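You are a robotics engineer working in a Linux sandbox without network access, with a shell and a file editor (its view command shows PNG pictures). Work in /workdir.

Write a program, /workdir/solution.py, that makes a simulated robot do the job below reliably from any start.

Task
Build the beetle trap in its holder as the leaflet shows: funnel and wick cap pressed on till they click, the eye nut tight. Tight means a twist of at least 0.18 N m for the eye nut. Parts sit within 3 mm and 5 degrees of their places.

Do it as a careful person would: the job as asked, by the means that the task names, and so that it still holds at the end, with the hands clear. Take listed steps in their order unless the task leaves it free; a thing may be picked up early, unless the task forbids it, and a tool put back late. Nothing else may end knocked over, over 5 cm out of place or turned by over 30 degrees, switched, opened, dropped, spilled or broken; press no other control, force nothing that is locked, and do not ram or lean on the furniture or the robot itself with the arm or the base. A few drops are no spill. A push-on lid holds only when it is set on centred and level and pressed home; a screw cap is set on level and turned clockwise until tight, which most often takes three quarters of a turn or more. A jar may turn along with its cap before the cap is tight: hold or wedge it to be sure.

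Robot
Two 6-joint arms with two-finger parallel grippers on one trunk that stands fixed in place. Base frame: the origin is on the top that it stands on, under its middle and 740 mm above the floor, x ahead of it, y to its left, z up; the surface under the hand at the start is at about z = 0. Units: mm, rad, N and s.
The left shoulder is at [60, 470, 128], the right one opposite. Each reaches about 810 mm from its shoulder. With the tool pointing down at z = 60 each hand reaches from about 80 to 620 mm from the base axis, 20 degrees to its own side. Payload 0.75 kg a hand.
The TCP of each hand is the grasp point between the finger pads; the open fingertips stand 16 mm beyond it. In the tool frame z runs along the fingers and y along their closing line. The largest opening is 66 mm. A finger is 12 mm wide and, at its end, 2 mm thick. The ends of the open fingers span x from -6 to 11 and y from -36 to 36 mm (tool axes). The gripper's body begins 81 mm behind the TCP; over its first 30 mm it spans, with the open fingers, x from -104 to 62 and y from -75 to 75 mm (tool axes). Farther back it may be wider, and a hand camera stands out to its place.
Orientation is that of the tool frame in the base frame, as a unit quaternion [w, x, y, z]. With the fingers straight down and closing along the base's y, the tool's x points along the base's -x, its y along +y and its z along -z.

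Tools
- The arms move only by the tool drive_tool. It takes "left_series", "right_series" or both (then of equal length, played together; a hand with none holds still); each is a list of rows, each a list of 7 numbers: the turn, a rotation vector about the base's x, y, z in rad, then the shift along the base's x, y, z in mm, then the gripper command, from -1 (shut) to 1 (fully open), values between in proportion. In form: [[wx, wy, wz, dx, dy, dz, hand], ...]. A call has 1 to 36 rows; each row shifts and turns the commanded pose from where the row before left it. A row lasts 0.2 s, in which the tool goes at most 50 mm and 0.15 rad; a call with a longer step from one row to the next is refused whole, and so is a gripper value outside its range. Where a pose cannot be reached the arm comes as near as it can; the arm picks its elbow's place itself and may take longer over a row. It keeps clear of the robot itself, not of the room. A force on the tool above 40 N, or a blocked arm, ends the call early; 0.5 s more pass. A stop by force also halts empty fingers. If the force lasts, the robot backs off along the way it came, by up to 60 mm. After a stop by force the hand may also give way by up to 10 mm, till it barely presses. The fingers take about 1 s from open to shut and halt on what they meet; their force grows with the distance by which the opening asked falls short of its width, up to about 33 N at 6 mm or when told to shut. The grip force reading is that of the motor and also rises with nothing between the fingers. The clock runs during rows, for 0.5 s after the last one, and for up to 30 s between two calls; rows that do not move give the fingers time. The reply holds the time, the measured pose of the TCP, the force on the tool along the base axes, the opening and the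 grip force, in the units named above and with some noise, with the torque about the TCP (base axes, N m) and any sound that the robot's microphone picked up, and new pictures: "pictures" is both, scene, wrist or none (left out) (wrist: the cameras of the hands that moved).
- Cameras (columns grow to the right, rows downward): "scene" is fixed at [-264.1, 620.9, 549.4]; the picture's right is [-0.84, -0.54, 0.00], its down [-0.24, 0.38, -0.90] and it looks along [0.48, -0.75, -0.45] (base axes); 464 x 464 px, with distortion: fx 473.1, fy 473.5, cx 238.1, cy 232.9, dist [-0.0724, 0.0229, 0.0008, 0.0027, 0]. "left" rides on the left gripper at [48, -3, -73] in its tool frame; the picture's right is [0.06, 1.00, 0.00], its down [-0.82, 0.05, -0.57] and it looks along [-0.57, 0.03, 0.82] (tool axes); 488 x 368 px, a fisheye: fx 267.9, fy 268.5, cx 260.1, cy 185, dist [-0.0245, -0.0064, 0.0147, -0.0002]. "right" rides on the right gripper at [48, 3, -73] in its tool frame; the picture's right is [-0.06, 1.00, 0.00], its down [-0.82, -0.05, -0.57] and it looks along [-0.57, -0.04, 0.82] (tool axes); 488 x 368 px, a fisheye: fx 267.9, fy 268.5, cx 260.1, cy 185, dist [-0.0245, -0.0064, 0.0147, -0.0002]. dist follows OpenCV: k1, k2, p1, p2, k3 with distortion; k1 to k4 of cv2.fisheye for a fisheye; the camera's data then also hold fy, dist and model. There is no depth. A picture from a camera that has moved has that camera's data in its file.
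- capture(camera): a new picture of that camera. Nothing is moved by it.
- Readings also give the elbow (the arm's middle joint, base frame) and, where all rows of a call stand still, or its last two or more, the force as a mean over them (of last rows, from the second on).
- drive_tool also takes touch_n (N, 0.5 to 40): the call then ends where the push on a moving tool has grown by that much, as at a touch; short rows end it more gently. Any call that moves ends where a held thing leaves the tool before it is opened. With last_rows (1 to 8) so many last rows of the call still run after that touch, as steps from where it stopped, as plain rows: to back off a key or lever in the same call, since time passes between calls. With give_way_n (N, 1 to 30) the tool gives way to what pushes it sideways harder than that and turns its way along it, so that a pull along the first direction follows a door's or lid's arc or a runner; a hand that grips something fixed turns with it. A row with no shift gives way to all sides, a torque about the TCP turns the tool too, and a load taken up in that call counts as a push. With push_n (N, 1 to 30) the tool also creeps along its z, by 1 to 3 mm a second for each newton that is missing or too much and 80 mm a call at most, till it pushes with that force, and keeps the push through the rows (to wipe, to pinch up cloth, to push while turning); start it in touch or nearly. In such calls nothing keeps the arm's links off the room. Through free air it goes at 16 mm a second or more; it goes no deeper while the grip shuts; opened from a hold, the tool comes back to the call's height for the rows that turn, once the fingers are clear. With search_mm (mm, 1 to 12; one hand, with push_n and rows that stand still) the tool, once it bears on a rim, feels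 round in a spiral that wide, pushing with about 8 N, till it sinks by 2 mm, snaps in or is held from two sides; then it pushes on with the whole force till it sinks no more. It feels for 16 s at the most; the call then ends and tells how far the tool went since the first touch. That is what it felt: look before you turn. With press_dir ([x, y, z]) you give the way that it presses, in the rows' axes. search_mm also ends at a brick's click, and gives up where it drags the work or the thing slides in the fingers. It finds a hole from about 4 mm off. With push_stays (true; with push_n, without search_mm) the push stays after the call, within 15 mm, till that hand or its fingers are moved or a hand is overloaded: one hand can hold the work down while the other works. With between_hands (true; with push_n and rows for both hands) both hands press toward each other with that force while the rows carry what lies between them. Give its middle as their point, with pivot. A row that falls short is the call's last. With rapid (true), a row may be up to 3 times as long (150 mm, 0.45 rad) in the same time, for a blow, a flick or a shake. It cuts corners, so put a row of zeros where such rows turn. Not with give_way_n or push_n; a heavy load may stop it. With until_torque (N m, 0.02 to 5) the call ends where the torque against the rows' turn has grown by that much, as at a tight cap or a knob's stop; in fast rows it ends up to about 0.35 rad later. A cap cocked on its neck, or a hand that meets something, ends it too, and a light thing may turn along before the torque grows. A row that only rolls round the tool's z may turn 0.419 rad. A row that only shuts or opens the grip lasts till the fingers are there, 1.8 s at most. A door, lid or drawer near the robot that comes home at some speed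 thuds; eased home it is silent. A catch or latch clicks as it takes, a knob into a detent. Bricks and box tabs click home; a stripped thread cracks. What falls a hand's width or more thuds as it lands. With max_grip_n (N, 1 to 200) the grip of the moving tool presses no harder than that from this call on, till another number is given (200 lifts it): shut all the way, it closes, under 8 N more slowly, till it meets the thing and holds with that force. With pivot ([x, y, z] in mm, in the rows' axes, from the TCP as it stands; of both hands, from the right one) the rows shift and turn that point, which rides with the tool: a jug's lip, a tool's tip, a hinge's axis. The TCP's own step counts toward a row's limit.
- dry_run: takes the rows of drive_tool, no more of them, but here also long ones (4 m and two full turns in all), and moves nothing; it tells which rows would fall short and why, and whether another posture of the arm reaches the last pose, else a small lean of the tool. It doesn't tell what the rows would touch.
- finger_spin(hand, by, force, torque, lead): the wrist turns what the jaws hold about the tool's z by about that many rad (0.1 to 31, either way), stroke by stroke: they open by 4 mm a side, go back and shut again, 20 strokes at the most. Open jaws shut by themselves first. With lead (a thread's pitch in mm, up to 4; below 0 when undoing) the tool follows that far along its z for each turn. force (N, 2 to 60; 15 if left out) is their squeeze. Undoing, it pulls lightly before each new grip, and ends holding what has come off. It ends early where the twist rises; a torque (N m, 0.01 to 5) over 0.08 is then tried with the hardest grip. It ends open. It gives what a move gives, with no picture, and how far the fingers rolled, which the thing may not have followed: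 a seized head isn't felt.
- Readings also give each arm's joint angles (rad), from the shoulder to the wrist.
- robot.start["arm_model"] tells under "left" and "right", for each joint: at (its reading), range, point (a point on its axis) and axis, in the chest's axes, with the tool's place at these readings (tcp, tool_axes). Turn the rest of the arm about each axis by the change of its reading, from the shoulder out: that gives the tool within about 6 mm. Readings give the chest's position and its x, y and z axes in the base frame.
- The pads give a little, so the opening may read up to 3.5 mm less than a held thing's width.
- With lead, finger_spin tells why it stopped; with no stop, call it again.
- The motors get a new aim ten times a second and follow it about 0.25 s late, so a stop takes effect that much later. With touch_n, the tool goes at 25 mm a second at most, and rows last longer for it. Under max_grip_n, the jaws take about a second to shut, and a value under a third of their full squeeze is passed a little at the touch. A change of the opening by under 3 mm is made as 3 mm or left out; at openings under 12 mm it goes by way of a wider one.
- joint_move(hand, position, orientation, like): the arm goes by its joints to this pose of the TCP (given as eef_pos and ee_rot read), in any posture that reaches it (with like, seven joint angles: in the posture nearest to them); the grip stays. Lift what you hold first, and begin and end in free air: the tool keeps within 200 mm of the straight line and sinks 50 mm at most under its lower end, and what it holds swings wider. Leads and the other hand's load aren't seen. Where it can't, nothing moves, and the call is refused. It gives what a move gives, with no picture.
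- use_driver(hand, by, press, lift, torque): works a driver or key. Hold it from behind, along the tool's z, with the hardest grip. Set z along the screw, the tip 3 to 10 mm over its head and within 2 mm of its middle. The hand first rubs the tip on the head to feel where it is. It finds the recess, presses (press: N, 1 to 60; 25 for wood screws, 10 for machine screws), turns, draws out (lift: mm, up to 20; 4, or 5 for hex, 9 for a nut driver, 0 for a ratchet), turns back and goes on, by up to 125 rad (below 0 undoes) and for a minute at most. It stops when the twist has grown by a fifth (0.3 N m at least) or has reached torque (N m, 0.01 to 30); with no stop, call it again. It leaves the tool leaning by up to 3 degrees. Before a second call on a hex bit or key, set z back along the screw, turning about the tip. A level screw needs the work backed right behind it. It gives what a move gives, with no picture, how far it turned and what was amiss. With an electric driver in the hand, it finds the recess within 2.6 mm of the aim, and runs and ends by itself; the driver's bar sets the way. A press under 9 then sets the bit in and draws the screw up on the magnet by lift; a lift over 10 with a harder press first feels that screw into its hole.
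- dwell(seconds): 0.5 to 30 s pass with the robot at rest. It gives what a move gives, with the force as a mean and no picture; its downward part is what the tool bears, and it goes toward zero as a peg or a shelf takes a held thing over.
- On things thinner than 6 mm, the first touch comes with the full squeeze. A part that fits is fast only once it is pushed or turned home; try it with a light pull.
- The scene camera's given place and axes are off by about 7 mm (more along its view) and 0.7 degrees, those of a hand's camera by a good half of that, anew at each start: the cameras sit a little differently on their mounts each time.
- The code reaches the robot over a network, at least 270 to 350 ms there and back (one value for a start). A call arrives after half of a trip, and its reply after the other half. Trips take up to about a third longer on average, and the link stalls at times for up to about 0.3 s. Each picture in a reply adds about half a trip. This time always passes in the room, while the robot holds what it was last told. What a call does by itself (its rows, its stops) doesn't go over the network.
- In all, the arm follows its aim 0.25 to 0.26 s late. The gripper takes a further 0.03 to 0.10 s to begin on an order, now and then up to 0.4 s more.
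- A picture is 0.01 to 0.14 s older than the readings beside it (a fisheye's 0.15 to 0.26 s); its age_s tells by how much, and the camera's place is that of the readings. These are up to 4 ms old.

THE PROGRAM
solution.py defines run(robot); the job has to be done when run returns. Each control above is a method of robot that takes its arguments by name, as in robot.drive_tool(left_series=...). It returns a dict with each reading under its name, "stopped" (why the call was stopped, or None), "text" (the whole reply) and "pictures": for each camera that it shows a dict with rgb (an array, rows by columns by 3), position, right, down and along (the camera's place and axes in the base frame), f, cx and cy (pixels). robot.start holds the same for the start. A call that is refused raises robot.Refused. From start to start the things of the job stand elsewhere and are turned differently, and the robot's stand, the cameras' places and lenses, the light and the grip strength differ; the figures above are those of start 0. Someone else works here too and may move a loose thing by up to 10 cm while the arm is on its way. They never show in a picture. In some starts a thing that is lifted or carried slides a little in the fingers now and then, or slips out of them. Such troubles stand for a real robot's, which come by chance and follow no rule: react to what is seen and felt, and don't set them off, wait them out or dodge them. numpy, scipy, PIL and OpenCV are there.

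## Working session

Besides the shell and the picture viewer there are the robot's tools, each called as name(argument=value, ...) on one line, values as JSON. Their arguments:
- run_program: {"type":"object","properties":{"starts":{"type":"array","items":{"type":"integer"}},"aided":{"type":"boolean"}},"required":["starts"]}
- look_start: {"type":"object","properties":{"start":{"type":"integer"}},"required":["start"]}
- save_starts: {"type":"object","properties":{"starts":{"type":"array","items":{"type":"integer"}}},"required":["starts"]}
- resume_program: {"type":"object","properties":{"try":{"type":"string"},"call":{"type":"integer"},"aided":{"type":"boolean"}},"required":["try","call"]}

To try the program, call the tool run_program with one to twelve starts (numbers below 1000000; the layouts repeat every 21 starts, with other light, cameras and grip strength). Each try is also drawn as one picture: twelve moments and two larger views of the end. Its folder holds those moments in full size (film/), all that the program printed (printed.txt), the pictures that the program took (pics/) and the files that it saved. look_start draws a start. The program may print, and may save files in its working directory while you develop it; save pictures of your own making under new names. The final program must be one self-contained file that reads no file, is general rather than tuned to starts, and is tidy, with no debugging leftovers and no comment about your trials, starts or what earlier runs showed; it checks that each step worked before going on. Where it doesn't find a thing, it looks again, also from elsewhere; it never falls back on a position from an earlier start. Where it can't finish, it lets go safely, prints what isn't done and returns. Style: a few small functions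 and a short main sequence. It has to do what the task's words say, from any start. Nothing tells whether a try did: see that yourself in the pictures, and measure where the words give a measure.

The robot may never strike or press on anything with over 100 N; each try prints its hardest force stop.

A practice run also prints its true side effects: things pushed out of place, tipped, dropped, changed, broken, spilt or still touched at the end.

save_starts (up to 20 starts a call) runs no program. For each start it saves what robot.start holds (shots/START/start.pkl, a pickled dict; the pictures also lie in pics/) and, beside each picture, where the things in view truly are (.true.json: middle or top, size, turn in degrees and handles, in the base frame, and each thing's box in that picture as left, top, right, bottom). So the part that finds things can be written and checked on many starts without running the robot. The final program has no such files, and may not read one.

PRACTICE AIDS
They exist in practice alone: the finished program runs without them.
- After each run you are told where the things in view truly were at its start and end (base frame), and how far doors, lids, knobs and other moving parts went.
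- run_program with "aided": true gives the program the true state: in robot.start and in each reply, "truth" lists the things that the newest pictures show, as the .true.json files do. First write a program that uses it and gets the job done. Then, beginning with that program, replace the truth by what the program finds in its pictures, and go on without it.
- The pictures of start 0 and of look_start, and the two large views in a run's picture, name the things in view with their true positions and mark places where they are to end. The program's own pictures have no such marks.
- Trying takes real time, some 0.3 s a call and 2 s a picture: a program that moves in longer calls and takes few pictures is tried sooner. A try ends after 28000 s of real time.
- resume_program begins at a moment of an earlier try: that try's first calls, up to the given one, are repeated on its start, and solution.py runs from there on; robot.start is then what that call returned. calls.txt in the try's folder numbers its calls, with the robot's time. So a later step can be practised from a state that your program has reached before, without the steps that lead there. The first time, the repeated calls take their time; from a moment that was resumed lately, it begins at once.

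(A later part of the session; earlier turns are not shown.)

```bash
cd /workdir && cat src/75_handling.py src/82_nut.py; cat dev/h.py dev/full.py dev/build.sh
```

```text
# ---------------------------------------------------------------- planning a part's way to its seat
# A way is the list of a part's poses from free air to where it is left.

APPROACH = 70.
Move = collections.namedtuple("Move", "arm grip way")


def down_to(pose):
    return [shift(z=50) @ pose, pose]


def slant(tool):
    return np.arccos(np.clip(-tool[2, 2], -1, 1)) / DEG


@functools.cache
def hand_tree(width):
    return cKDTree(hand_points(width)[0])


def hands_meet(giver, taker):
    """Whether two hands are in each other's way as one takes a part over from the other."""
    tree = hand_tree(opening(giver))
    poses = [shift(z=a) @ inv(giver.pose) @ taker.pose @ shift(z=-b) for a, b in ((0, 0), (0, 35), (35, 0))]
    return any(tree.query(carry(pose, tree.data), distance_upper_bound=12)[0].min() < 12 for pose in poses)


class Planner:
    """Chooses arms and grips that move a part with the most room to spare."""

    def __init__(self, arms, part):
        self.arms, self.part, self.rooms = arms, part, {}
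        self.spaces = {arm: Space(arm, [part], alone=True) for arm in arms}
        self.held = [(arm, Grip(inv(arm.hold), arm.held_width, 0.)) for arm in arms if arm.load is part]

    def room(self, arm, grip, way):
        """Room for a hand that holds the part along the way, and comes or goes at its end."""
        key = arm, id(grip), np.array(way).tobytes()
        if key not in self.rooms:
            held = [(pose @ grip.pose, grip.width) for pose in way]
            free = [(held[-1][0] @ shift(z=-back), opening(grip)) for back in (0, APPROACH / 2, APPROACH)]
            self.rooms[key] = self.spaces[arm].room(held + free) if slant(held[-1][0]) < 110 else -1.
        return self.rooms[key]

    def moves(self, start, ways):
        """Feasible moves with their costs and merits, the cheapest first; start or ways may be None."""
        held, options = self.held if start is self.part.pose else [], []
        for (arm, grip), way in itertools.product(held or itertools.product(self.arms, self.part.grips), ways or [None]):
            legs = ([] if way is None else [way]) + ([] if start is None or held else [down_to(start)])
            cost = grip.cost + sum(slant(leg[-1] @ grip.pose) for leg in legs) / 40 + (arm.side == "left")
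            options.append((cost, legs, Move(arm, grip, way)))
        for cost, legs, move in sorted(options, key=lambda option: option[0]):
            if all(self.room(move.arm, move.grip, leg) > 1.5 for leg in legs):
                yield cost, min([7.] + [self.room(move.arm, move.grip, leg) for leg in legs]) - cost, move

    def best(self, start, ways):
        best = -np.inf, None
        for cost, merit, move in self.moves(start, ways):
            if 7 - cost <= best[0]:
                break
            best = max(best, (merit, move), key=lambda b: b[0])
        return best[1]

    def is_free(self, pose):
        points, holder = carry(pose, self.part.shape.cloud), named(self.arms[0].things, "holder")
        return (self.spaces[self.arms[0]].tree.query(points)[0].min() > 35
                and np.linalg.norm(points[:, :2] - holder.pose[:2, 3], axis=1).min() > 110)

    def places(self, ways, later=None):
        """Ways down to free places from which the part can go on along one of the ways (in a later planner's world)."""
        later, found, stands = later or self, [], self.part.stands or [grounded(self.part.shape, self.part.pose)]
        for _ in range(200):
            stand = stands[RANDOM.integers(len(stands))]
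            pose = shift(*RANDOM.uniform([130, -450], [480, 150])) @ about(Z_AXIS, RANDOM.uniform(0, 360)) @ stand
            if len(found) < 12 and self.is_free(pose) and next(later.moves(pose, ways), None):
                found.append(down_to(pose))
        return found

    def over_table(self, ways, later=None):
        """The first of the moves that lead to one of the ways by setting the part down in between."""
        for _ in range(2):
            ways, later = self.places(ways, later), None
            move = ways and self.best(self.part.pose, ways)
            if move or not ways:
                return move

    def meeting(self, giver, taker):
        """A pose in the air where one hand can take the part from the other, or None."""
        if hands_meet(giver.grip, taker.grip):
            return None
        a, b = giver.grip.pose[:3, 2], taker.grip.pose[:3, 2]
        own, across = inv(frame(a - b, a + b, self.part.shape.middle)), taker.arm.shoulder - giver.arm.shoulder
        poses = [frame(unit(across) + RANDOM.normal(size=3) * .3, [.3, 0, -1] + RANDOM.normal(size=3) * .4,
                       RANDOM.uniform([200, -100, 170], [420, 150, 330])) @ own for _ in range(150)]
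        eases = [min(ease(move.arm, joints_for(move.arm.shoulder, pose @ move.grip.pose)) for move in (giver, taker))
                 for pose in poses]
        for k in np.argsort(eases)[::-1][:25]:
            load = carry(poses[k], self.part.shape.cloud)
            if eases[k] > 25 and self.spaces[giver.arm].around(load) > 19 and all(
                    self.room(move.arm, move.grip, [poses[k]]) > 14 for move in (giver, taker)):
                return poses[k]

    def chain(self, giver, takers, handovers):
        """Moves from the giver to one of the takers with so many handovers in the air, or None."""
        spares = [Move(giver.arm.other, grip, None) for grip in self.part.spare_grips if takers]
        for taker in takers if handovers == 1 else spares:
            pose = self.meeting(giver, taker)
            rest = pose is not None and ([taker] if handovers == 1 else self.chain(taker, takers, handovers - 1))
            if rest:
                return [giver._replace(way=[pose]), *rest]

    def relay(self, ways):
        """Moves from hand to hand, the last along one of the ways; or None."""
        givers, takers = ([move for *_, move in sorted(self.moves(*ends), key=lambda m: -m[1])]
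                          for ends in ((self.part.pose, None), (None, ways)))
        for handovers, tries in ((1, [takers[:8], takers[8:]]), (2, [takers[:8]]), (3, [takers[:8]])):
            for some, giver in itertools.product(tries, givers if handovers == 1 else givers[:10]):
                moves = self.chain(giver, [t for t in some if (t.arm is giver.arm) == (handovers == 2)], handovers)
                if moves:
                    return moves


# ---------------------------------------------------------------- taking things and setting them down

def holds(arm, width):
    return max(width - 5, .6) < arm.width < width + 2.5


def spinning(part):
    """Neither the table nor the fingers keep a round part from turning about its axis."""
    return Slack([part], part.pose, 0, (0, 0, {NUT: 10, STRAINER: 8, ROOF: 3}.get(part.shape, 0)))


def in_hand(arm):
    """How the load may have slid between the pads."""
    return [Slack([arm.load], arm.pose, (3, .5, 3), (.5, 6, .5)), spinning(arm.load)]


def recheck(arm, part):
    """Look if the part is still where it was thought to be, and correct its pose."""
    if part is arm.other.load:
        slacks = [loose([part], 2, 2, 1, 1)]
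    elif part.slot is not None:
        fins = [thing for thing in known(arm.things) if thing.slot is not None]
        slacks = [Slack([part], part.pose, (1, .3, .1), (1, .2, .3)),
                  loose([*fins, named(arm.things, "rack")], 3, 1, .3, 1.5)]
    else:
        slacks = [loose([part], 4, .7, .7, 6), spinning(part)]
    result = fit(slacks, [arm.look()], known(arm.things), 8, view_slack=(.2, .05))
    if result.support[part] < (min(part.sure, .45) if part.last_pose is None and part.slot is None else .3):
        raise Trouble("the handover failed") if arm.other.load else Lost(part, "is not where it was")
    adopt(result)


def watch_hold(arm):
    """Correct the hold by what the own camera shows of it."""
    result = fit(in_hand(arm), [arm.look()], known(arm.things) + arm.body(), 6, view_slack=(.4, .1))
    if result.support[arm.load] > .33:
        arm.carry(arm.load, inv(arm.pose) @ result.poses[arm.load])


def grasp(arm, part, grip):
    arm.fingers = 1.
    travel(arm, arm.joints_at(part.pose @ grip.pose @ shift(z=-APPROACH)))
    planned, planned_grip = part.pose, grip.pose
    recheck(arm, part)
    if part.round:
        grip = grip._replace(pose=turn([0, 0, -gap(shift(), inv(planned) @ part.pose)[5]]) @ grip.pose)
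    if max(apart(planned @ planned_grip, part.pose @ grip.pose)) > 14:
        raise Trouble(f"the {part.name} has shifted")
    arm.set_fingers(opening(grip))
    if all(arm.move(part.pose @ grip.pose @ shift(z=-back)) for back in (25, 8, 0)):
        DBG("take", gap(part.pose @ grip.pose, arm.pose))
        arm.set_fingers(0., max_grip_n=part.squeeze)
    DBG("grip", part.name, arm.width, grip.width, arm.reply[arm.side + "_gripper_force"])
    if not holds(arm, grip.width):
        arm.set_fingers(opening(grip))
        arm.move(part.pose @ grip.pose @ shift(z=-APPROACH))
        part.grips = [g._replace(cost=g.cost + 2 * (apart(g.pose, planned_grip)[1] < 25)) for g in part.grips]
        raise Trouble(f"the hand missed the {part.name}")
    slip = gap(shift(), inv(arm.pose) @ part.pose @ grip.pose) * [1, 0, 1, 0, 1, 0]
    arm.carry(part, nudge(shift(), slip) @ inv(grip.pose))
    arm.held_width, part.slot = grip.width, None


def take(arm, part, grip):
    park(arm.other)
    if arm.load is not part:
        grasp(arm, part, grip)
        arm.glide(shift(z=50) @ arm.pose)


def take_over(arm, grip, pose):
    giver, part = arm.other, arm.other.load
    travel(giver, giver.joints_at(pose @ inv(giver.hold)))
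    try:
        grasp(arm, part, grip)
        let_go(giver)
    finally:
        giver.move(giver.pose @ shift(z=-35))


def let_go(arm):
    """Open the fingers a little and draw them back."""
    arm.set_fingers(arm.width + 12)
    arm.carry(None)
    arm.move(arm.pose @ shift(z=-30))


def set_down(arm, pose):
    part = arm.load
    travel(arm, arm.joints_at(shift(z=50) @ pose @ inv(arm.hold)))
    watch_hold(arm)
    tool = pose @ inv(arm.hold)
    for height in (15, 5):
        arm.move(shift(z=height) @ tool)
    arm.glide(shift(z=-1.5) @ tool, 3.)
    DBG("set down", gap(tool, arm.pose))
    let_go(arm)
    part.pose = pose


def shift_over_table(part, move):
    if not move:
        raise Trouble(f"no hand can bring the {part.name} to its place")
    DBG("over table", part.name, move.arm.side, move.way[-1][:3, 3])
    take(move.arm, part, move.grip)
    set_down(move.arm, move.way[-1])


def fetch(arms, part, ways):
    """Get the part into a hand that can bring it along one of the ways; returns that move."""
    for _ in range(4):
        planner = Planner(arms, part)
        move = planner.best(part.pose, ways)
        moves = [move] if move else part.spare_grips and planner.relay(ways)
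        if moves:
            DBG("moves", part.name, *[(m.arm.side, round(slant(m.way[-1] @ m.grip.pose))) for m in moves])
            take(moves[0].arm, part, moves[0].grip)
            for giver, taker in itertools.pairwise(moves):
                take_over(taker.arm, taker.grip, giver.way[-1])
            return moves[-1]
        shift_over_table(part, part.stands and planner.over_table(ways))
    raise Trouble(f"the {part.name} does not get nearer to its place")


def withdraw(arm):
    """Draw an empty hand straight back from what is near it, and then up, as far as there is room."""
    for step in range(0 if arm.load else 7):
        space = Space(arm)
        now = space.rooms(arm.joints, arm.width)
        tight = min(now[:2]) < 10
        pose = arm.pose @ shift(z=-25) if tight and step < 3 else shift(z=35) @ arm.pose
        q, least = arm.joints_at(pose), np.minimum(10, now - 1)
        if (tight or pose[2, 3] < 260) and ease(arm, q) > 0 and all(space.rooms(q, arm.width) > least):
            arm.move(pose)


def put_down(arms, part):
    shift_over_table(part, Planner(arms, part).over_table(None))


def empty_hand(arms, arm):
    """Set down what the hand still holds: on a free place, or else as low as it gets."""
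    with contextlib.suppress(Trouble):
        put_down(arms, arm.load)
    if arm.load:
        arm.move(shift(z=-carry(arm.load.pose, arm.load.shape.cloud)[:, 2].min()) @ arm.pose, touch_n=8)
        let_go(arm)


class NutJoint(Joint):
    """The nut is set on the stud from the side, and then turned from above by its eye, half a turn at a time."""
    THREAD, TORQUE, EYE = 3.5, .33, 6.2

    def stand(self, height=0.):
        """A posture with a finger on either side of the eye, leaning no more than the reach demands."""
        point = carry(self.base.pose @ self.seat, (0, 0, 38.5 + height))
        out = unit((point - self.arm.shoulder) * [1, 1, 0])
        for lean in np.arange(0, .6, .01):
            tools = [frame(way * self.part.pose[:3, 0], lean * out - Z_AXIS, point) for way in (1, -1)]
            q = min((self.arm.joints_at(tool) for tool in tools), key=lambda q: abs(q[5] + 1.3))
            if ease(self.arm, q) > 3:
                return q
        raise Trouble("the nut is out of reach from above")

    def find_eye(self):
        """Measure from the own hand how the nut is turned, and how far it has come down."""
        view, built = self.arm.look(), self.built()
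        height = np.clip(self.offset[2, 3], -self.THREAD, 0)
        self.part.pose = self.base.pose @ self.seat @ frame(self.offset[:3, 0], Z_AXIS, (0, 0, height))
        slacks = [loose([self.part], .2, .7, .3, 26), loose([self.base, self.part], 1.5, 1, .5, 1)]
        result = fit(slacks, [view], known(self.arm.things), 5, .45)
        if min(result.support.values()) < .25:
            raise Trouble("the nut does not show on the stud")
        adopt(result)
        self.rebuild(built)
        DBG("eye", gap(shift(), self.offset))

    def twist(self, angle, stride):
        """Roll the hand clockwise; tells if the twist ended that."""
        arm, start = self.arm, self.arm.joints[5]
        rolls = np.arange(stride / 2, min(angle, HIGHEST[5] - .05 - start), stride)
        arm.play([arm.goal + np.eye(6)[5] * roll for roll in rolls], until_torque=self.TORQUE)
        turned = arm.joints[5] - start
        DBG("twist", turned / DEG, gap(arm.tool_at(self.stand()), arm.pose)[:3], arm.reply[arm.side + "_torque"][2], arm.reply[arm.side + "_wrist_force"], arm.width)
        self.part.pose = self.part.pose @ turn([0, 0, -turned]) @ shift(z=-turned / 2 / np.pi)
        return "torque" in arm.stop

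    def stroke(self):
        """Grip the eye, turn it, let go and roll back; tells if it is tight, which takes two stops by the twist."""
        arm = self.arm
        arm.goal = (arm.goal + arm.joints) / 2
        arm.play(swing(arm.goal, self.stand()), moving=False)
        arm.set_fingers(0., max_grip_n=200)
        DBG("grip", arm.width, gap(arm.tool_at(self.stand()), arm.pose), arm.reply[arm.side + "_torque"][2], arm.reply[arm.side + "_wrist_force"])
        tight = holds(arm, self.EYE) and self.twist(np.pi, .09) and self.twist(.6, .03)
        arm.set_fingers(OPEN)
        arm.play(swing(arm.goal, np.r_[arm.goal[:5], self.stand()[5]]))
        self.find_eye()
        return tight

    def finish(self, arms):
        self.arm = arm = min(arms, key=lambda a: np.linalg.norm(a.shoulder - self.part.middle))
        park(arm.other)
        arm.fingers = 1.
        travel(arm, self.stand(45))
        for height in (30, 15, 4):
            arm.move(arm.tool_at(self.stand(height)))
        self.find_eye()
        arm.move(arm.tool_at(self.stand()))
        tight = any(self.stroke() for _ in range(20))
        for height in (10, 25, 45):
            arm.move(arm.tool_at(self.stand(height)))
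        if not (tight and self.check() and self.offset[2, 3] < -1.5):
            raise Trouble("the nut is not tight")


import pickle,os,time,re,traceback
np.set_printoptions(precision=1,suppress=True,linewidth=200)
_T0=time.time();_N=[0,0];_log=open('dbg.txt','a')
def _f(a):
    if isinstance(a,np.ndarray) and a.shape==(6,):return '['+' '.join('%.1f'%x for x in a*[1,1,1,57.3,57.3,57.3])+']'
    if isinstance(a,(np.ndarray,list,tuple)) and np.ndim(a)==1 and not any(isinstance(x,str) for x in a):return '['+' '.join('%.1f'%x for x in a)+']'
    if isinstance(a,(float,np.floating)):return '%.2f'%a
    return str(a)
def DBG(*a):print('c%d'%_N[0],*map(_f,a),file=_log,flush=True)
import inspect
_TRUTH={};_EST={};_THINGS=[]
_NAMES={'jar':'catch jar','strainer':'drain strainer','fin':'trap fin','roof':'trap roof','vial':'lure vial','funnel':'trap funnel','nut':'eye nut','cap':'wick cap','rack':'fin rack','leaflet':'trap leaflet'}
_SHAPES={v:k for k,v in list(globals().items()) if isinstance(v,Shape)}|{FINGERS[0]:'FINGERS[0]',FINGERS[1]:'FINGERS[1]'}
def truth_of(name,mid,age=8):
    c=_TRUTH.get(_NAMES.get(name.split()[0]),(0,[]))
    return min(c[1],key=lambda t:np.linalg.norm(t['centre']-mid),default=None) if c[0]>=_N[0]-age else None
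def terr(t,pose):
    mid=carry(pose,t.shape.middle);tr=truth_of(t.name,mid)
    if not tr:return ''
    yaw=(np.arctan2(pose[1,0],pose[0,0])/DEG-tr['yaw']+45)%90-45 if tr['tilt']<12 and t.shape not in(VIAL,CAP) else 0
    return 'E<%.0f %.0f %.0f t%.0f y%.0f>'%(*(mid-tr['centre']),tilt_of(pose)-tr['tilt'],yaw)
def draw_fit(views,things,others,poses,label,size=480):
    homes={m:m.pose for m in poses};ims=[]
    for m in poses:m.pose=poses[m]
    for v in views:
        uv=[seen_edges(v,t,[*things,*others,*v.hands])[1] for t in things]
        al=uv[0] if len(uv[0]) else v.pixels(things[0].middle)[None]
        c=(al.max(0)+al.min(0))/2;h=np.clip((al.max(0)-al.min(0)).max()*.6+25,70,190)
        s=size/(2*h)*(-1 if v.pose[2,1]>0 else 1);M=np.array([[s,0,size/2-s*c[0]],[0,s,size/2-s*c[1]]])
        im=cv2.warpAffine(np.ascontiguousarray(v.rgb[...,::-1]),M,(size,size),flags=cv2.INTER_CUBIC);im=(255*(im/255.)**.75).astype(np.uint8)
        for u,col in zip(uv,itertools.cycle([(255,255,0),(0,255,0),(0,255,255)])):
            for p in (u@M[:,:2].T+M[:,2]):cv2.circle(im,tuple(int(x*8) for x in p),5,col,-1,cv2.LINE_AA,3)
        cv2.putText(im,'%s %s'%(label,v.arm.side),(3,14),0,.5,(0,255,255),1);ims.append(im)
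    for m in poses:m.pose=homes[m]
    return ims
def pack(views,things):
    T=lambda t:(t.name,_SHAPES.get(t.shape),t.colour,t.pose)
    return dict(things=[T(t) for t in things],views=[dict(side=v.arm.side,rgb=v.rgb,pose=v.pose,joints=v.joints,masked=v.masked,hands=[T(t) for t in v.hands]) for v in views],
      arms={v.arm.side:(v.arm.errors,v.arm.wood) for v in views},truth=_TRUTH,call=_N[0])
_fit=fit
def fit(slacks,views,others,*a,**k):
    c0=time.process_time();r=_fit(slacks,views,others,*a,**k);c0=time.process_time()-c0;_N[1]+=1
    st=inspect.stack(0);tag=st[2 if st[1].function=='measure' else 1].function;things=things_in(slacks);al=list(dict.fromkeys([*things,*others]));mem=[*al,*views]
    pickle.dump(pack(views,al)|dict(tag=tag,args=(a,k),others=[al.index(t) for t in others],slacks=[([mem.index(m) for m in s.members],s.axes,s.sizes) for s in slacks],result={mem.index(m):p for m,p in r.poses.items()}),open('show_%03d.pkl'%_N[1],'wb'))
    ims=draw_fit(views,things,others,r.poses,'%d c%d %s'%(_N[1],_N[0],tag))
    if ims:cv2.imwrite('show_%03d_%s.jpg'%(_N[1],tag),np.hstack(ims),[cv2.IMWRITE_JPEG_QUALITY,90])
    M=lambda t,p:p@shift(*t.shape.middle)
    DBG('#%d'%_N[1],tag,things[0].name,*['%d'%(100*s) for s in r.support.values()],gap(M(things[0],things[0].pose),M(things[0],r.poses[things[0]])),*[terr(t,r.poses[t]) for t in things[:2]],'%ds'%c0)
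    return r
class Counted:
    def __init__(s,robot):s.r=robot;s.start=robot.start;s.Refused=robot.Refused
    def __getattr__(s,name):
        def call(**k):
            r=getattr(s.r,name)(**k);_N[0]+=1
            if r.get('truth') and name=='capture':
                new={}
                for t in r['truth']:new.setdefault(t['name'],[]).append(t)
                _TRUTH.update({k:(_N[0],v) for k,v in new.items()})
                pickle.dump((_N[0],r['truth'],{t.name:t.pose for t in _THINGS}),open('truth.pkl','ab'))
                for t in known(_THINGS):
                    tr=t.name in _NAMES and truth_of(t.name,t.middle,0)
                    if tr:
                        d=tr['centre']-t.middle
                        if np.linalg.norm(d-_EST.get(t.name,0))>12 and np.linalg.norm(d)>12:DBG('EVENT',t.name,'truly off by',d,'tilt',tr['tilt'])
                        _EST[t.name]=d
            if r.get('stopped'):DBG('STOPPED',r['stopped'])
            m=re.search(r'(?m)^.*out of reach.*$',r.get('text') or '')
            if m:DBG('REACH',m.group(0)[55:200])
            m=re.search(r'(?im)^.*(sound|heard|click|thud).*$',r.get('text') or '')
            if m:DBG('SOUND',m.group(0)[:200])
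            return r
        return call
_KEEP=('held_width','errors','heading','wood','fingers','hold','goal','aim','mount','lens','read','width')
def CHECKPOINT(arms,tag):
    st=dict(n=_N[0],arms=[{k:(getattr(a,k) if k!='lens' else a.lens.__dict__) for k in _KEEP}|{'load':a.load and a.load.name} for a in arms],things={t.name:t.pose for t in arms[0].things},joined=[t.name for t in arms[0].things if t.joined],slots={t.name:t.slot for t in arms[0].things})
    pickle.dump(st,open('ck_%s.pkl'%tag,'wb'));DBG('CHECKPOINT',tag,'t=%d real=%d cpu=%d'%(arms[1].reply['t'],time.time()-_T0,time.process_time()))
def KEEP(views,arms):
    _N[1]+=1;DBG('KEEP',_N[1]);pickle.dump(pack(views,known(arms[0].things)),open('show_%03d.pkl'%_N[1],'wb'))
_set_up=set_up
def set_up(robot):
    arms,things=_set_up(robot);_THINGS[:]=things;return arms,things
def START():return int(re.search(r'start(\d+)',os.getcwd()).group(1))
def begin(robot,ck=None):
    robot=Counted(robot);s=START()
    if ck:
        live=robot.start;robot.start=pickle.load(open('/workdir/data/s0/start.pkl','rb'))
    arms,things=set_up(robot)
    if ck:
        st=pickle.load(open('/workdir/runs/'+ck,'rb'));_N[0]=st['n']
        for t in things:t.pose=st['things'].get(t.name);t.joined=t.name in st.get('joined',());t.slot=st['slots'][t.name] if 'slots' in st else None if t.joined else t.slot
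        for a,d in zip(arms,st['arms']):
            for k in _KEEP:
                if k!='lens' and k in d:setattr(a,k,d[k])
            if 'aim' not in d:
                a.aim=q=a.goal+a.lead(a.goal);T=links(a.shoulder,q)[3]
                a.note(robot.joint_move(hand=a.side,position=T[:3,3].tolist(),orientation=np.roll(Rotation.from_matrix(T[:3,:3]).as_quat(),1).tolist(),like=[q[0],q[1],0,q[2],q[3],q[4],q[5]]))
            a.load=d['load'] and named(things,d['load'])
    else:
        st=pickle.load(open(f'/workdir/data/world{s}.pkl','rb'))
        for t in things:t.pose=st['things'].get(t.name)
        for a,e,w in zip(arms,st['errors'],st['wood']):a.errors,a.wood=e,w
        for a in arms:a.move(shift(z=max(0.,290-a.pose[2,3]))@a.pose)
    return arms,things
_note=Arm.note
def _noted(s,r):s.reply=r;_note(s,r)
Arm.note=_noted
_play=Arm.play;_J=open('joints.txt','a')
def _logged(s,path,*a,**k):
    g0,h0,q0=s.goal,s.heading,s.joints;ok=_play(s,path,*a,**k)
    if len(path):print(_N[0],int(s.side=='right'),int(ok),len(path),int(s.load is not None),*np.round(np.r_[q0,g0,h0,s.goal,s.heading,s.joints],5),file=_J,flush=True)
    return ok
Arm.play=_logged
_run=run
def run(robot):
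    try:_run(Counted(robot))
    except Exception:DBG(traceback.format_exc())
#!/bin/bash
cd /workdir; cat src/*.py dev/h.py "$1" > solution.py; python -m py_compile solution.py
```

```bash
cd /workdir && cat src/45_calibration.py src/50_fitting.py; cat dev/sub.py dev/lg.sh dev/st.py
```

```text
# ---------------------------------------------------------------- calibration on the table's grain

def table_grid(step):
    x, y = np.meshgrid(np.arange(-70, 620, step), np.arange(-700, 640, step))
    return np.dstack([x, y, 0 * x]).astype(np.float32)


def learn_looks(arm, views):
    """Find the wood's colour in this camera, and mask the fingers: they are dark in every view."""
    bright = np.percentile([v.rgb.max(2) for v in views], 70, axis=0)
    fingers = (bright < .62 * np.median(bright[:100, 100:])).astype(np.uint8)
    fingers = cv2.dilate(fingers, np.ones((9, 9), np.uint8)) > 0
    from_above = [view.light_and_chroma()[1][~fingers] for view in views if view.pose[2, 2] < -.9]
    arm.wood = np.median(np.concatenate(from_above), 0)
    for view in views:
        view.masked = fingers


def grain_map(view, grid):
    """The wood grain as seen from straight above, and where this view shows it."""
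    light, chroma = view.light_and_chroma()
    wood = (abs(chroma - view.arm.wood - [.02, -.03]) < [.11, .15]).all(2) & ~view.masked
    wood = cv2.morphologyEx(wood.astype(np.uint8), cv2.MORPH_CLOSE, np.ones((3, 3), np.uint8))
    wood = cv2.erode(wood, np.ones((5, 5), np.uint8), borderValue=0)
    uv = np.concatenate([view.pixels(rows) for rows in np.array_split(grid, 16)], dtype=np.float32)
    near = ((grid - np.float32(view.pose[:3, 3])) ** 2).sum(2) < 700 * view.pose[2, 3]
    shown = (cv2.remap(wood, uv, None, cv2.INTER_NEAREST) * near).astype(np.float32)
    grey = cv2.remap(light + chroma[..., 0] / 2, uv, None, cv2.INTER_LINEAR) * shown
    fine, coarse = (cv2.GaussianBlur(grey, (0, 0), s) / (cv2.GaussianBlur(shown, (0, 0), s) + 1e-6)
                    for s in (.8, 3.5))
    return np.uint8(128.5 + 3000 * np.clip(fine - coarse, -.04, .04) * shown), shown > 0


def match_patch(patch, window):
    """Offset of a patch from the middle of a window and that offset's weights, or None."""
    score = cv2.matchTemplate(window, patch, cv2.TM_CCOEFF_NORMED)
    _, best, _, (x, y) = cv2.minMaxLoc(score)
    if best < .45 or min(x, y) < 1 or max(x, y) > len(score) - 2:
        return None
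    s = score[y - 1:y + 2, x - 1:x + 2].astype(float)
    twist = (s[0, 2] + s[2, 0] - s[2, 2] - s[0, 0]) / 4
    peak = np.array([[2 * best - s[1, 2] - s[1, 0], twist], [twist, 2 * best - s[2, 1] - s[0, 1]]])
    if np.linalg.eigvalsh(peak)[0] < .005:
        return None
    offset = np.linalg.solve(peak, [s[1, 2] - s[1, 0], s[2, 1] - s[0, 1]]) / 2 + [x, y] - len(score) // 2
    return offset, np.linalg.cholesky(peak * 10 / (1.02 - best)).T


def grain_ties(views, step, reach, half=18):
    """Spots of the table seen in two views: the views' numbers, both rays, and weights."""
    grid, pad, ties = table_grid(step), half + reach, []
    maps, shown = zip(*(grain_map(view, grid) for view in views))
    full = [cv2.blur(np.float32(s), (2 * half + 1,) * 2)[pad:-pad:half + 4, pad:-pad:half + 4] > .7 for s in shown]
    for i, j in itertools.combinations(range(len(views)), 2):
        for a, b in np.argwhere(full[i] & full[j]) * (half + 4) + pad:
            match = match_patch(maps[i][a - half:a + half + 1, b - half:b + half + 1],
                                maps[j][a - pad:a + pad + 1, b - pad:b + pad + 1])
            if match:
                rays = [carry(inv(views[i].pose), grid[a, b]),
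                        carry(inv(views[j].pose), grid[a, b] + [*match[0] * step, 0])]
                ties.append(((i, j), rays, match[1] / step))
    return [np.array(column) for column in zip(*ties)]


def tie_misfit(views, pairs, rays, weights):
    """How far apart the rays of each tie meet the table, and how that changes with the views' poses."""
    poses = np.array([view.pose for view in views])[pairs]
    d = np.einsum("nkij,nkj->nki", poses[..., :3, :3], rays)
    d *= (-poses[..., 2, 3] / d[..., 2])[..., None]
    spots = poses[..., :2, 3] + d[..., :2]
    along = np.concatenate([np.broadcast_to(np.eye(2), (len(d), 2, 2, 2)), -d[..., :2, None] / d[..., 2:, None]], 3)
    slopes = weights[:, None] @ np.concatenate([along, np.cross(d[:, :, None], along)], 3)
    J, n = np.zeros((len(d), 2, len(views), 6)), np.arange(len(d))
    J[n, :, pairs[:, 0]], J[n, :, pairs[:, 1]] = slopes[:, 0], -slopes[:, 1]
    return np.einsum("nij,nj->ni", weights, spots[:, 0] - spots[:, 1]), J.reshape(2 * len(d), -1)


def apply_errors(arms, views, errors):
    """Hand out the arms' and the views' errors; returns how the views' poses change with them."""
    n = len(ERROR_SIZES)
    slopes = np.eye(6 * len(views), len(errors), 2 * n).reshape(len(views), 6, -1)
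    for k, view in enumerate(views):
        own = slice(n * arms.index(view.arm), n * arms.index(view.arm) + n)
        view.arm.errors = errors[own]
        pose = view.pose_for(errors[own])
        view.pose = nudge(pose, errors[2 * n + 6 * k:][:6])
        slopes[k, :, own] = np.array([gap(pose, view.pose_for(errors[own] + d)) for d in np.eye(n) * 1e-4]).T * 1e4
    return slopes.reshape(6 * len(views), -1)


def calibrate(arms, views):
    """Find the errors of the readings that make all views of the table's grain agree."""
    for arm in arms:
        learn_looks(arm, [view for view in views if view.arm is arm])
    sizes = np.r_[ERROR_SIZES, ERROR_SIZES, np.tile([.2] * 3 + [.001] * 3, len(views))]
    x = np.zeros(len(sizes))
    for step, reach, widths in ((2.5, 22, [20, 15, 10, 7, 5, 4, 3, 2, 2]), (2, 8, [5, 4, 3, 2, 1.5, 1.5]),
                                (1.25, 4, [2, 1.5, 1, 1, 1])):
        ties = grain_ties(views, step, reach)
        for width in widths:
            B = apply_errors(arms, views, x * sizes) * sizes
            misfit, J = tie_misfit(views, *ties)
            weighted = J.T * np.repeat(.5 / (1 + (misfit ** 2).sum(1) / width ** 2) ** 2, 2)
            x -= np.linalg.solve(B.T @ (weighted @ J) @ B + np.eye(len(x)), B.T @ (weighted @ misfit.ravel()) + x)
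        apply_errors(arms, views, x * sizes)
    if np.median(np.linalg.norm(misfit, axis=1)) > 1.5:
        raise Trouble("the views of the table do not agree")


# ---------------------------------------------------------------- fitting shapes to pictures

GLOSSY = "brown"


class Thing:
    """sure: the merit that proves a find; joined: it is part of the trap by now; slot: where it is in the rack."""

    def __init__(self, name, shape, colour=None, pose=None, sure=.45):
        self.name, self.shape, self.colour, self.pose, self.sure = name, shape, colour, pose, sure
        self.joined, self.last_pose, self.slot = False, None, None

    @property
    def middle(self):
        return carry(self.pose, self.shape.middle)

    @property
    def lost(self):
        return self.pose is None and self.last_pose is not None

    def hides(self, eye, points):
        local = inv(self.pose)
        return self.shape.hides(carry(local, eye), carry(local, points))


def sample(image, uv):
    return cv2.remap(image, uv.astype(np.float32), None, cv2.INTER_LINEAR, borderMode=cv2.BORDER_REPLICATE)


def seen_edges(view, thing, others):
    """The thing's edge samples in plain sight: points, pixels, outward normals there, and shares."""
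    eye, shape, R = view.pose[:3, 3], thing.shape, thing.pose[:3, :3]
    k = shape.outline(carry(inv(thing.pose), eye))
    points = carry(thing.pose, shape.points[k])
    free = view.shows(view.pixels(points)) & (np.linalg.norm(points - eye, axis=1) > 45)
    for other in others:
        if other is not thing and free.any():
            free[free] = ~other.hides(eye, points[free])
    k, points = k[free], points[free]
    uv = view.pixels(points)
    normals = unit(view.pixels(points + .1 * shape.tangents[k] @ R.T) - uv)[:, ::-1] * [1, -1]
    outward = view.pixels(points + .1 * shape.sides[k].sum(1) @ R.T) - uv
    return points, uv, normals * np.where((normals * outward).sum(1) < 0, -1, 1)[:, None], shape.share[k]


def find_edges(view, colour, uv, normals, reach):
    """Offset of the likeliest edge along each normal, and how clear it is."""
    s = np.arange(-reach - 1, reach + 1.1, .5)
    across = uv[:, None] + normals[:, None] * s[:, None]
    along = (normals[:, ::-1] * [1, -1])[:, None]
    profile = sum(sample(view.tones(), across + along * a) for a in (-1, 0, 1)) / 3
    slope = np.linalg.norm(profile[:, 2:] - profile[:, :-2], axis=2)
    before, here, after = slope[:, :-2], slope[:, 1:-1], slope[:, 2:]
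    within = across[:, 2:-2] - 1.7 * normals[:, None]
    inside = colour == GLOSSY or np.maximum(sample(view.likeness(colour), within),
                                            .6 * sample(view.bleached(colour), within))
    clear = np.clip((here - .12) / .45, 0, 1) * (here >= before) * (here >= after) * (.25 + .75 * inside)
    best = np.arange(len(uv)), (clear * np.exp(-1.4 * (s[2:-2] / reach) ** 2)).argmax(1)
    fine = .25 * (before - after)[best] / np.minimum((before + after - 2 * here)[best], -1e-6)
    return s[2:-2][best[1]] + np.clip(fine, -.5, .5), clear[best]


class Slack:
    """How far things and views may be off together: mm along and degrees about the axes of a pose."""

    def __init__(self, members, axes, shifts, turns):
        self.members, self.axes = members, axes
        self.sizes = np.r_[np.broadcast_to(shifts, 3), np.broadcast_to(turns, 3) * DEG]

    def slopes(self, points, directions):
        """How far the points go along the directions for each of the six ways to be off."""
        R = self.axes[:3, :3]
        return np.c_[directions @ R, np.cross(points - self.axes[:3, 3], directions) @ R] * self.sizes

    def apply(self, step):
        for member in self.members:
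            member.pose = self.axes @ nudge(shift(), step * self.sizes) @ inv(self.axes) @ member.pose


def loose(things, across, up, tilt, yaw):
    return Slack(things, shift(*things[0].middle), (across, across, up), (tilt, tilt, yaw))


def things_in(slacks):
    return list(dict.fromkeys(m for slack in slacks for m in slack.members if isinstance(m, Thing)))


def edges_of(view, slacks, others):
    """For each thing that has slack: its edges in the view, and how they shift as the slack is used."""
    things = things_in(slacks)
    for thing in things:
        points, uv, normals, share = seen_edges(view, thing, dict.fromkeys([*things, *others, *view.hands]))
        if len(points):
            g = np.array([((view.pixels(points + .01 * d) - uv) * normals).sum(1) * 100 for d in np.eye(3)]).T
            J = [((thing in s.members) - (view in s.members)) * s.slopes(points, g) for s in slacks]
            yield thing, uv, normals, share, np.hstack(J)


Fit = collections.namedtuple("Fit", "score support poses")


def refine(slacks, views, others, reaches, view_slack=(.4, .1), guess=()):
    """Where the things' edges lie on the pictures' edges, setting out from a guess at the slack's use.

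    support is the share of each thing's edges that was found; the score also counts the slack that was used.
    """
    things = things_in(slacks)
    homes = {member: member.pose for member in [*things, *views]}
    slacks = slacks + [Slack([view], view.pose, *view_slack) for view in views]
    used = np.r_[guess, np.zeros(6 * len(slacks) - len(guess))]
    for reach in reaches:
        use_slack(homes, slacks, used)
        blocks, counts = [], {thing: np.array([0., 5.]) for thing in things}
        for view in views:
            for thing, uv, normals, share, J in edges_of(view, slacks, others):
                offsets, clear = find_edges(view, thing.colour, uv, normals, reach)
                blocks.append((offsets, clear * share, J))
                counts[thing] += (clear * share) @ np.exp(-offsets ** 2 / 1.5), share.sum()
        if not blocks:
            break
        offsets, weights, J = (np.concatenate(column) for column in zip(*blocks))
        step = np.zeros(len(used))
        for width in np.array([1, .7, .5, .35, .3]) * reach:
            weighted = J.T * (weights / (1 + ((offsets - J @ step) / width) ** 2) ** 2)
            step = np.linalg.solve(weighted @ J + np.eye(len(used)), weighted @ offsets - used)
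        used = used + step
    use_slack(homes, slacks, used)
    result = Fit(sum(.4 * (found - .3 * sought) for found, sought in counts.values()) - used @ used / 2,
                 {thing: found / sought for thing, (found, sought) in counts.items()},
                 {member: member.pose for member in homes})
    use_slack(homes, [], [])
    return result


def use_slack(homes, slacks, used):
    for member, home in homes.items():
        member.pose = home
    for slack, own in zip(slacks, np.reshape(used, (-1, 6))):
        slack.apply(own)


def guesses(slacks, views, tries):
    """Ways for the first thing to be off, ever farther: at random, and step by step where it swings freely."""
    first = things_in(slacks)[0]
    sizes = np.concatenate([s.sizes * (first in s.members and not set(views) & set(s.members)) for s in slacks])
    swings = np.eye(len(sizes))[(np.arange(len(sizes)) % 6 > 2) & (sizes > 5 * DEG)]
    for attempt in range(tries):
        guess = (sizes > 0) * RANDOM.normal(size=len(sizes)) * min(.4 * attempt, 3)
        yield guess
        yield from .3 * guess + np.r_[swings, -swings] * .8 * (attempt + 1)


def fit(slacks, views, others, tries=4, enough=.62, view_slack=(1.2, .25)):
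    """The best of several refinements, the first of them from where the things are thought to be."""
    best = refine(slacks, views, others, (4, 3, 3, 2, 2), view_slack)
    for guess in guesses(slacks, views, tries):
        trial = refine(slacks, views, others, (12, 9, 7, 5, 4, 3, 2, 2), view_slack, guess)
        best = max(best, trial, key=lambda f: f.score)
        if best.support[things_in(slacks)[0]] > enough:
            break
    return best


def adopt(result):
    for thing in result.support:
        thing.pose = result.poses[thing]
def sub(f,a,b,n=1):
    f='/workdir/src/'+f+'.py'*(not f.endswith('.py')) if '/' not in f else f
    s=open(f).read();assert s.count(a)>=1,(f,a);open(f,'w').write(s.replace(a,b) if n==0 else s.replace(a,b,n))
#!/bin/bash
# lg.sh RUN from to [extra exclude regexp]
awk -v a=$2 -v b=$3 '{n=substr($1,2)+0} /^c[0-9]/&&n>=a&&n<=b' /workdir/runs/$1/dbg.txt | grep -vE "^c[0-9]+ (take|relaxed|KEEP|${4:-zzz})" | sed -E 's/False \[0.0 0.0 0.0 0.0 0.0 0.0\]//; s/-0\.0/0/g; s/0\.0 /0 /g; s/; the commanded.*//; s/\(the readings.*//' | cut -c1-175
"""st.py RUN : attempts per part, troubles"""
import sys,glob,re,collections
for f in sorted(glob.glob(f'/workdir/runs/{sys.argv[1]}_*/dbg.txt')):
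    out=[];n=collections.Counter()
    for l in open(f):
        w=l.split()
        if len(w)<2:continue
        if w[1][0]=='#' and w[2] in('sight','check'):n[w[2][0]]+=1
        if w[1] in('sought','twist','TROUBLE'):n[{'sought':'k','twist':'w','TROUBLE':'T'}[w[1]]]+=1
        if w[1]=='CHECKPOINT':
            x=''.join(f'{k}{v}' for k,v in n.items() if v>1 or k in 'kT')
            if x:out.append(w[2]+':'+x)
            n.clear()
    print(f.split('start')[1].split('/')[0],*out,'| rest',dict(n) or '')
```

```bash
cd /workdir && grep -n -i "find cap\|cap" runs/048_start46/dbg.txt | head -40; echo ----; grep -n "" runs/048_start57/dbg.txt | sed -n 1,50p
```

```text
8:c56 find cap 0.58 [322.7 -321.7 -0.0] 0.08
9:c56 find cap 0.00 False False
10:c56 find cap 0.17 [341.1 -190.7 36.1] 0.01
259:c597 find cap 0.58 [411.1 -357.4 18.4] 157.04
260:c597 find cap 0.00 False False
261:c597 find cap 0.26 [278.5 -117.1 46.7] 90.00
262:c597 TROUBLE the cap is not to be seen
264:c632 find cap 0.56 [411.2 -357.5 18.4] 157.00
265:c632 over table cap right [344.2 -435.3 11.0]
266:c634 #52 recheck cap 30 [1.7 -0.4 -0.1 -0.0 0.1 1.5] E<4 5 -0 t157 y0> 0s
267:c634 TROUBLE the cap is not where it was
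269:c682 #54 shows_at cap 45 [0.9 -0.6 -1.1 -0.2 -0.5 -2.4] E<3 5 -1 t157 y0> 1s
270:c682 find cap 0.57 [411.6 -357.8 18.2] 157.03
271:c682 TROUBLE no hand can bring the cap to its place
272:c685 over table cap right [308.7 -404.0 11.0]
273:c688 #55 recheck cap 36 [1.0 0.7 -0.1 -0.1 0.1 2.2] E<5 5 -1 t157 y0> 0s
275:c693 grip cap 20.50 22.00 32.60
276:c696 #56 watch_hold cap 27 [-1.1 -2.2 -1.4 3.7 -2.1 0.1] E<2 -1 0 t29 y0> 0s
278:c701 moves cap ('right', 50)
279:c703 #57 recheck cap 61 [-0.9 2.9 -0.3 0.1 -0.1 4.4] E<2 -0 -0 t0 y0> 0s
281:c708 grip cap 20.50 22.00 32.90
282:c717 #58 sight cap 50 39 [0.2 -0.1 1.0 -0.2 0.6 -0.0] E<3 2 3 t-179 y0> E<4 2 -1 t0 y0> 5s
283:c717 measured cap [-0.3 0.9 22.5 0.8 0.6 0.1]
288:c725 #59 sight cap 47 30 [-0.1 1.2 1.2 0.9 1.5 0.0] E<3 3 3 t-176 y0> E<4 2 -1 t0 y0> 3s
289:c725 measured cap [1.4 -0.5 14.9 0.8 -1.2 0.3]
290:c733 #60 sight cap 51 37 [0.1 -0.2 -0.4 -0.4 0.2 -0.0] E<3 3 4 t-178 y0> E<3 2 -1 t0 y0> 5s
291:c733 measured cap [-0.6 -1.1 24.0 0.5 0.3 -0.0]
296:c741 #61 sight cap 45 46 [-0.0 0.5 0.0 0.2 0.5 -0.0] E<2 3 3 t-174 y0> E<3 3 -1 t0 y0> 3s
297:c741 measured cap [1.5 -1.8 14.4 -0.6 -1.5 0.0]
298:c748 #62 sight cap 43 40 [-0.0 -0.6 -0.4 -1.2 -1.7 -0.1] E<3 3 3 t-174 y0> E<4 3 -1 t1 y0> 5s
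299:c748 measured cap [-1.0 -0.1 22.0 -1.9 0.1 -0.2]
304:c756 #63 sight cap 35 33 [-0.4 0.1 0.3 -0.6 -1.2 -0.1] E<2 3 3 t-172 y0> E<3 3 -1 t1 y0> 3s
305:c756 measured cap [0.2 -0.3 14.1 -2.5 -1.8 2.1]
306:c763 #64 sight cap 43 41 [0.3 -0.7 -0.0 0.7 1.3 -0.0] E<2 3 3 t-178 y0> E<3 2 -1 t1 y0> 5s
307:c763 measured cap [-0.5 0.7 26.0 1.1 -0.2 0.0]
312:c771 #65 sight cap 48 50 [0.1 0.6 0.4 0.4 0.9 0.0] E<2 3 3 t-175 y0> E<3 2 -1 t1 y0> 3s
313:c771 measured cap [-1.5 -2.8 14.2 1.0 -1.6 -1.8]
314:c778 #66 sight cap 43 39 [0.4 -0.0 0.0 -0.1 0.1 -0.0] E<2 2 3 t-176 y0> E<4 3 -1 t1 y0> 5s
315:c778 measured cap [-1.7 -1.0 22.9 0.2 0.4 -0.2]
320:c786 #67 sight cap 44 42 [0.1 1.4 -0.6 0.1 0.2 -0.0] E<3 4 3 t-172 y0> E<4 3 -1 t-0 y0> 3s
----
1:c56 find roof 0.66 [487.0 -570.7 -0.9] 0.60
2:c56 find fin tops 0.70 [345.8 151.1 -1.3] 0.08
3:c56 find funnel 0.64 [232.9 -339.0 17.7] 54.03
4:c56 find holder 0.63 [292.6 -140.0 -1.0] 0.16
5:c56 find leaflet 0.71 [622.0 -43.2 -0.3] 1.32
6:c56 find jar 0.52 [78.8 -228.7 -0.1] 0.18
7:c56 find strainer 0.56 [128.3 -135.0 -0.3] 0.46
8:c56 find cap 0.74 [354.6 -577.4 -0.1] 0.17
9:c56 find nut 0.65 [260.7 -235.1 14.2] 103.43
10:c56 find vial 0.47 [162.5 52.2 -0.2] 0.32
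11:c56 KEEP 1
12:c56 CHECKPOINT found t=145 real=317 cpu=36
13:c56 over table nut right [121.5 -22.0 14.2]
14:c59 #2 recheck nut 68 [-0.4 -0.6 -0.2 0.9 0.0 -0.0] E<3 -0 0 t-1 y0> 0s
15:c63 take [-0.5 -0.4 -0.8 -0.2 -0.1 -0.3]
16:c64 grip nut 18.50 20.00 33.20
17:c65 STOPPED stopped in row 7 (right hand): the held thing left the tool; the commanded pose is now the measured one
18:c65 TROUBLE the nut slipped out of the hand
19:c70 TROUBLE no hand can bring the strainer to its place
20:c70 TROUBLE no hand can bring the strainer to its place
21:c70 TROUBLE no hand can bring the jar to its place
22:c70 TROUBLE no hand can bring the jar to its place
23:c70 TROUBLE no hand can bring the jar to its place
24:c70 TROUBLE no hand can bring the jar to its place
25:c70 TROUBLE no hand can bring the jar to its place
26:c70 TROUBLE no hand can bring the jar to its place
27:c70 TROUBLE no hand can bring the jar to its place
28:c70 TROUBLE no hand can bring the jar to its place
29:c70 Traceback (most recent call last):
30:  File "solution.py", line 2019, in run
31:    build(arms, things, steps)
32:    ~~~~~^^^^^^^^^^^^^^^^^^^^^
33:  File "solution.py", line 2011, in build
34:    persist(arms, functools.partial(step.make, arms))
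35:    ~~~~~~~^^^^^^^^^^^^^^^^^^^^^^^^^^^^^^^^^^^^^^^^^^
36:  File "solution.py", line 1998, in persist
37:    raise Trouble("giving up")
38:<run_path>.Trouble: giving up
39:
```

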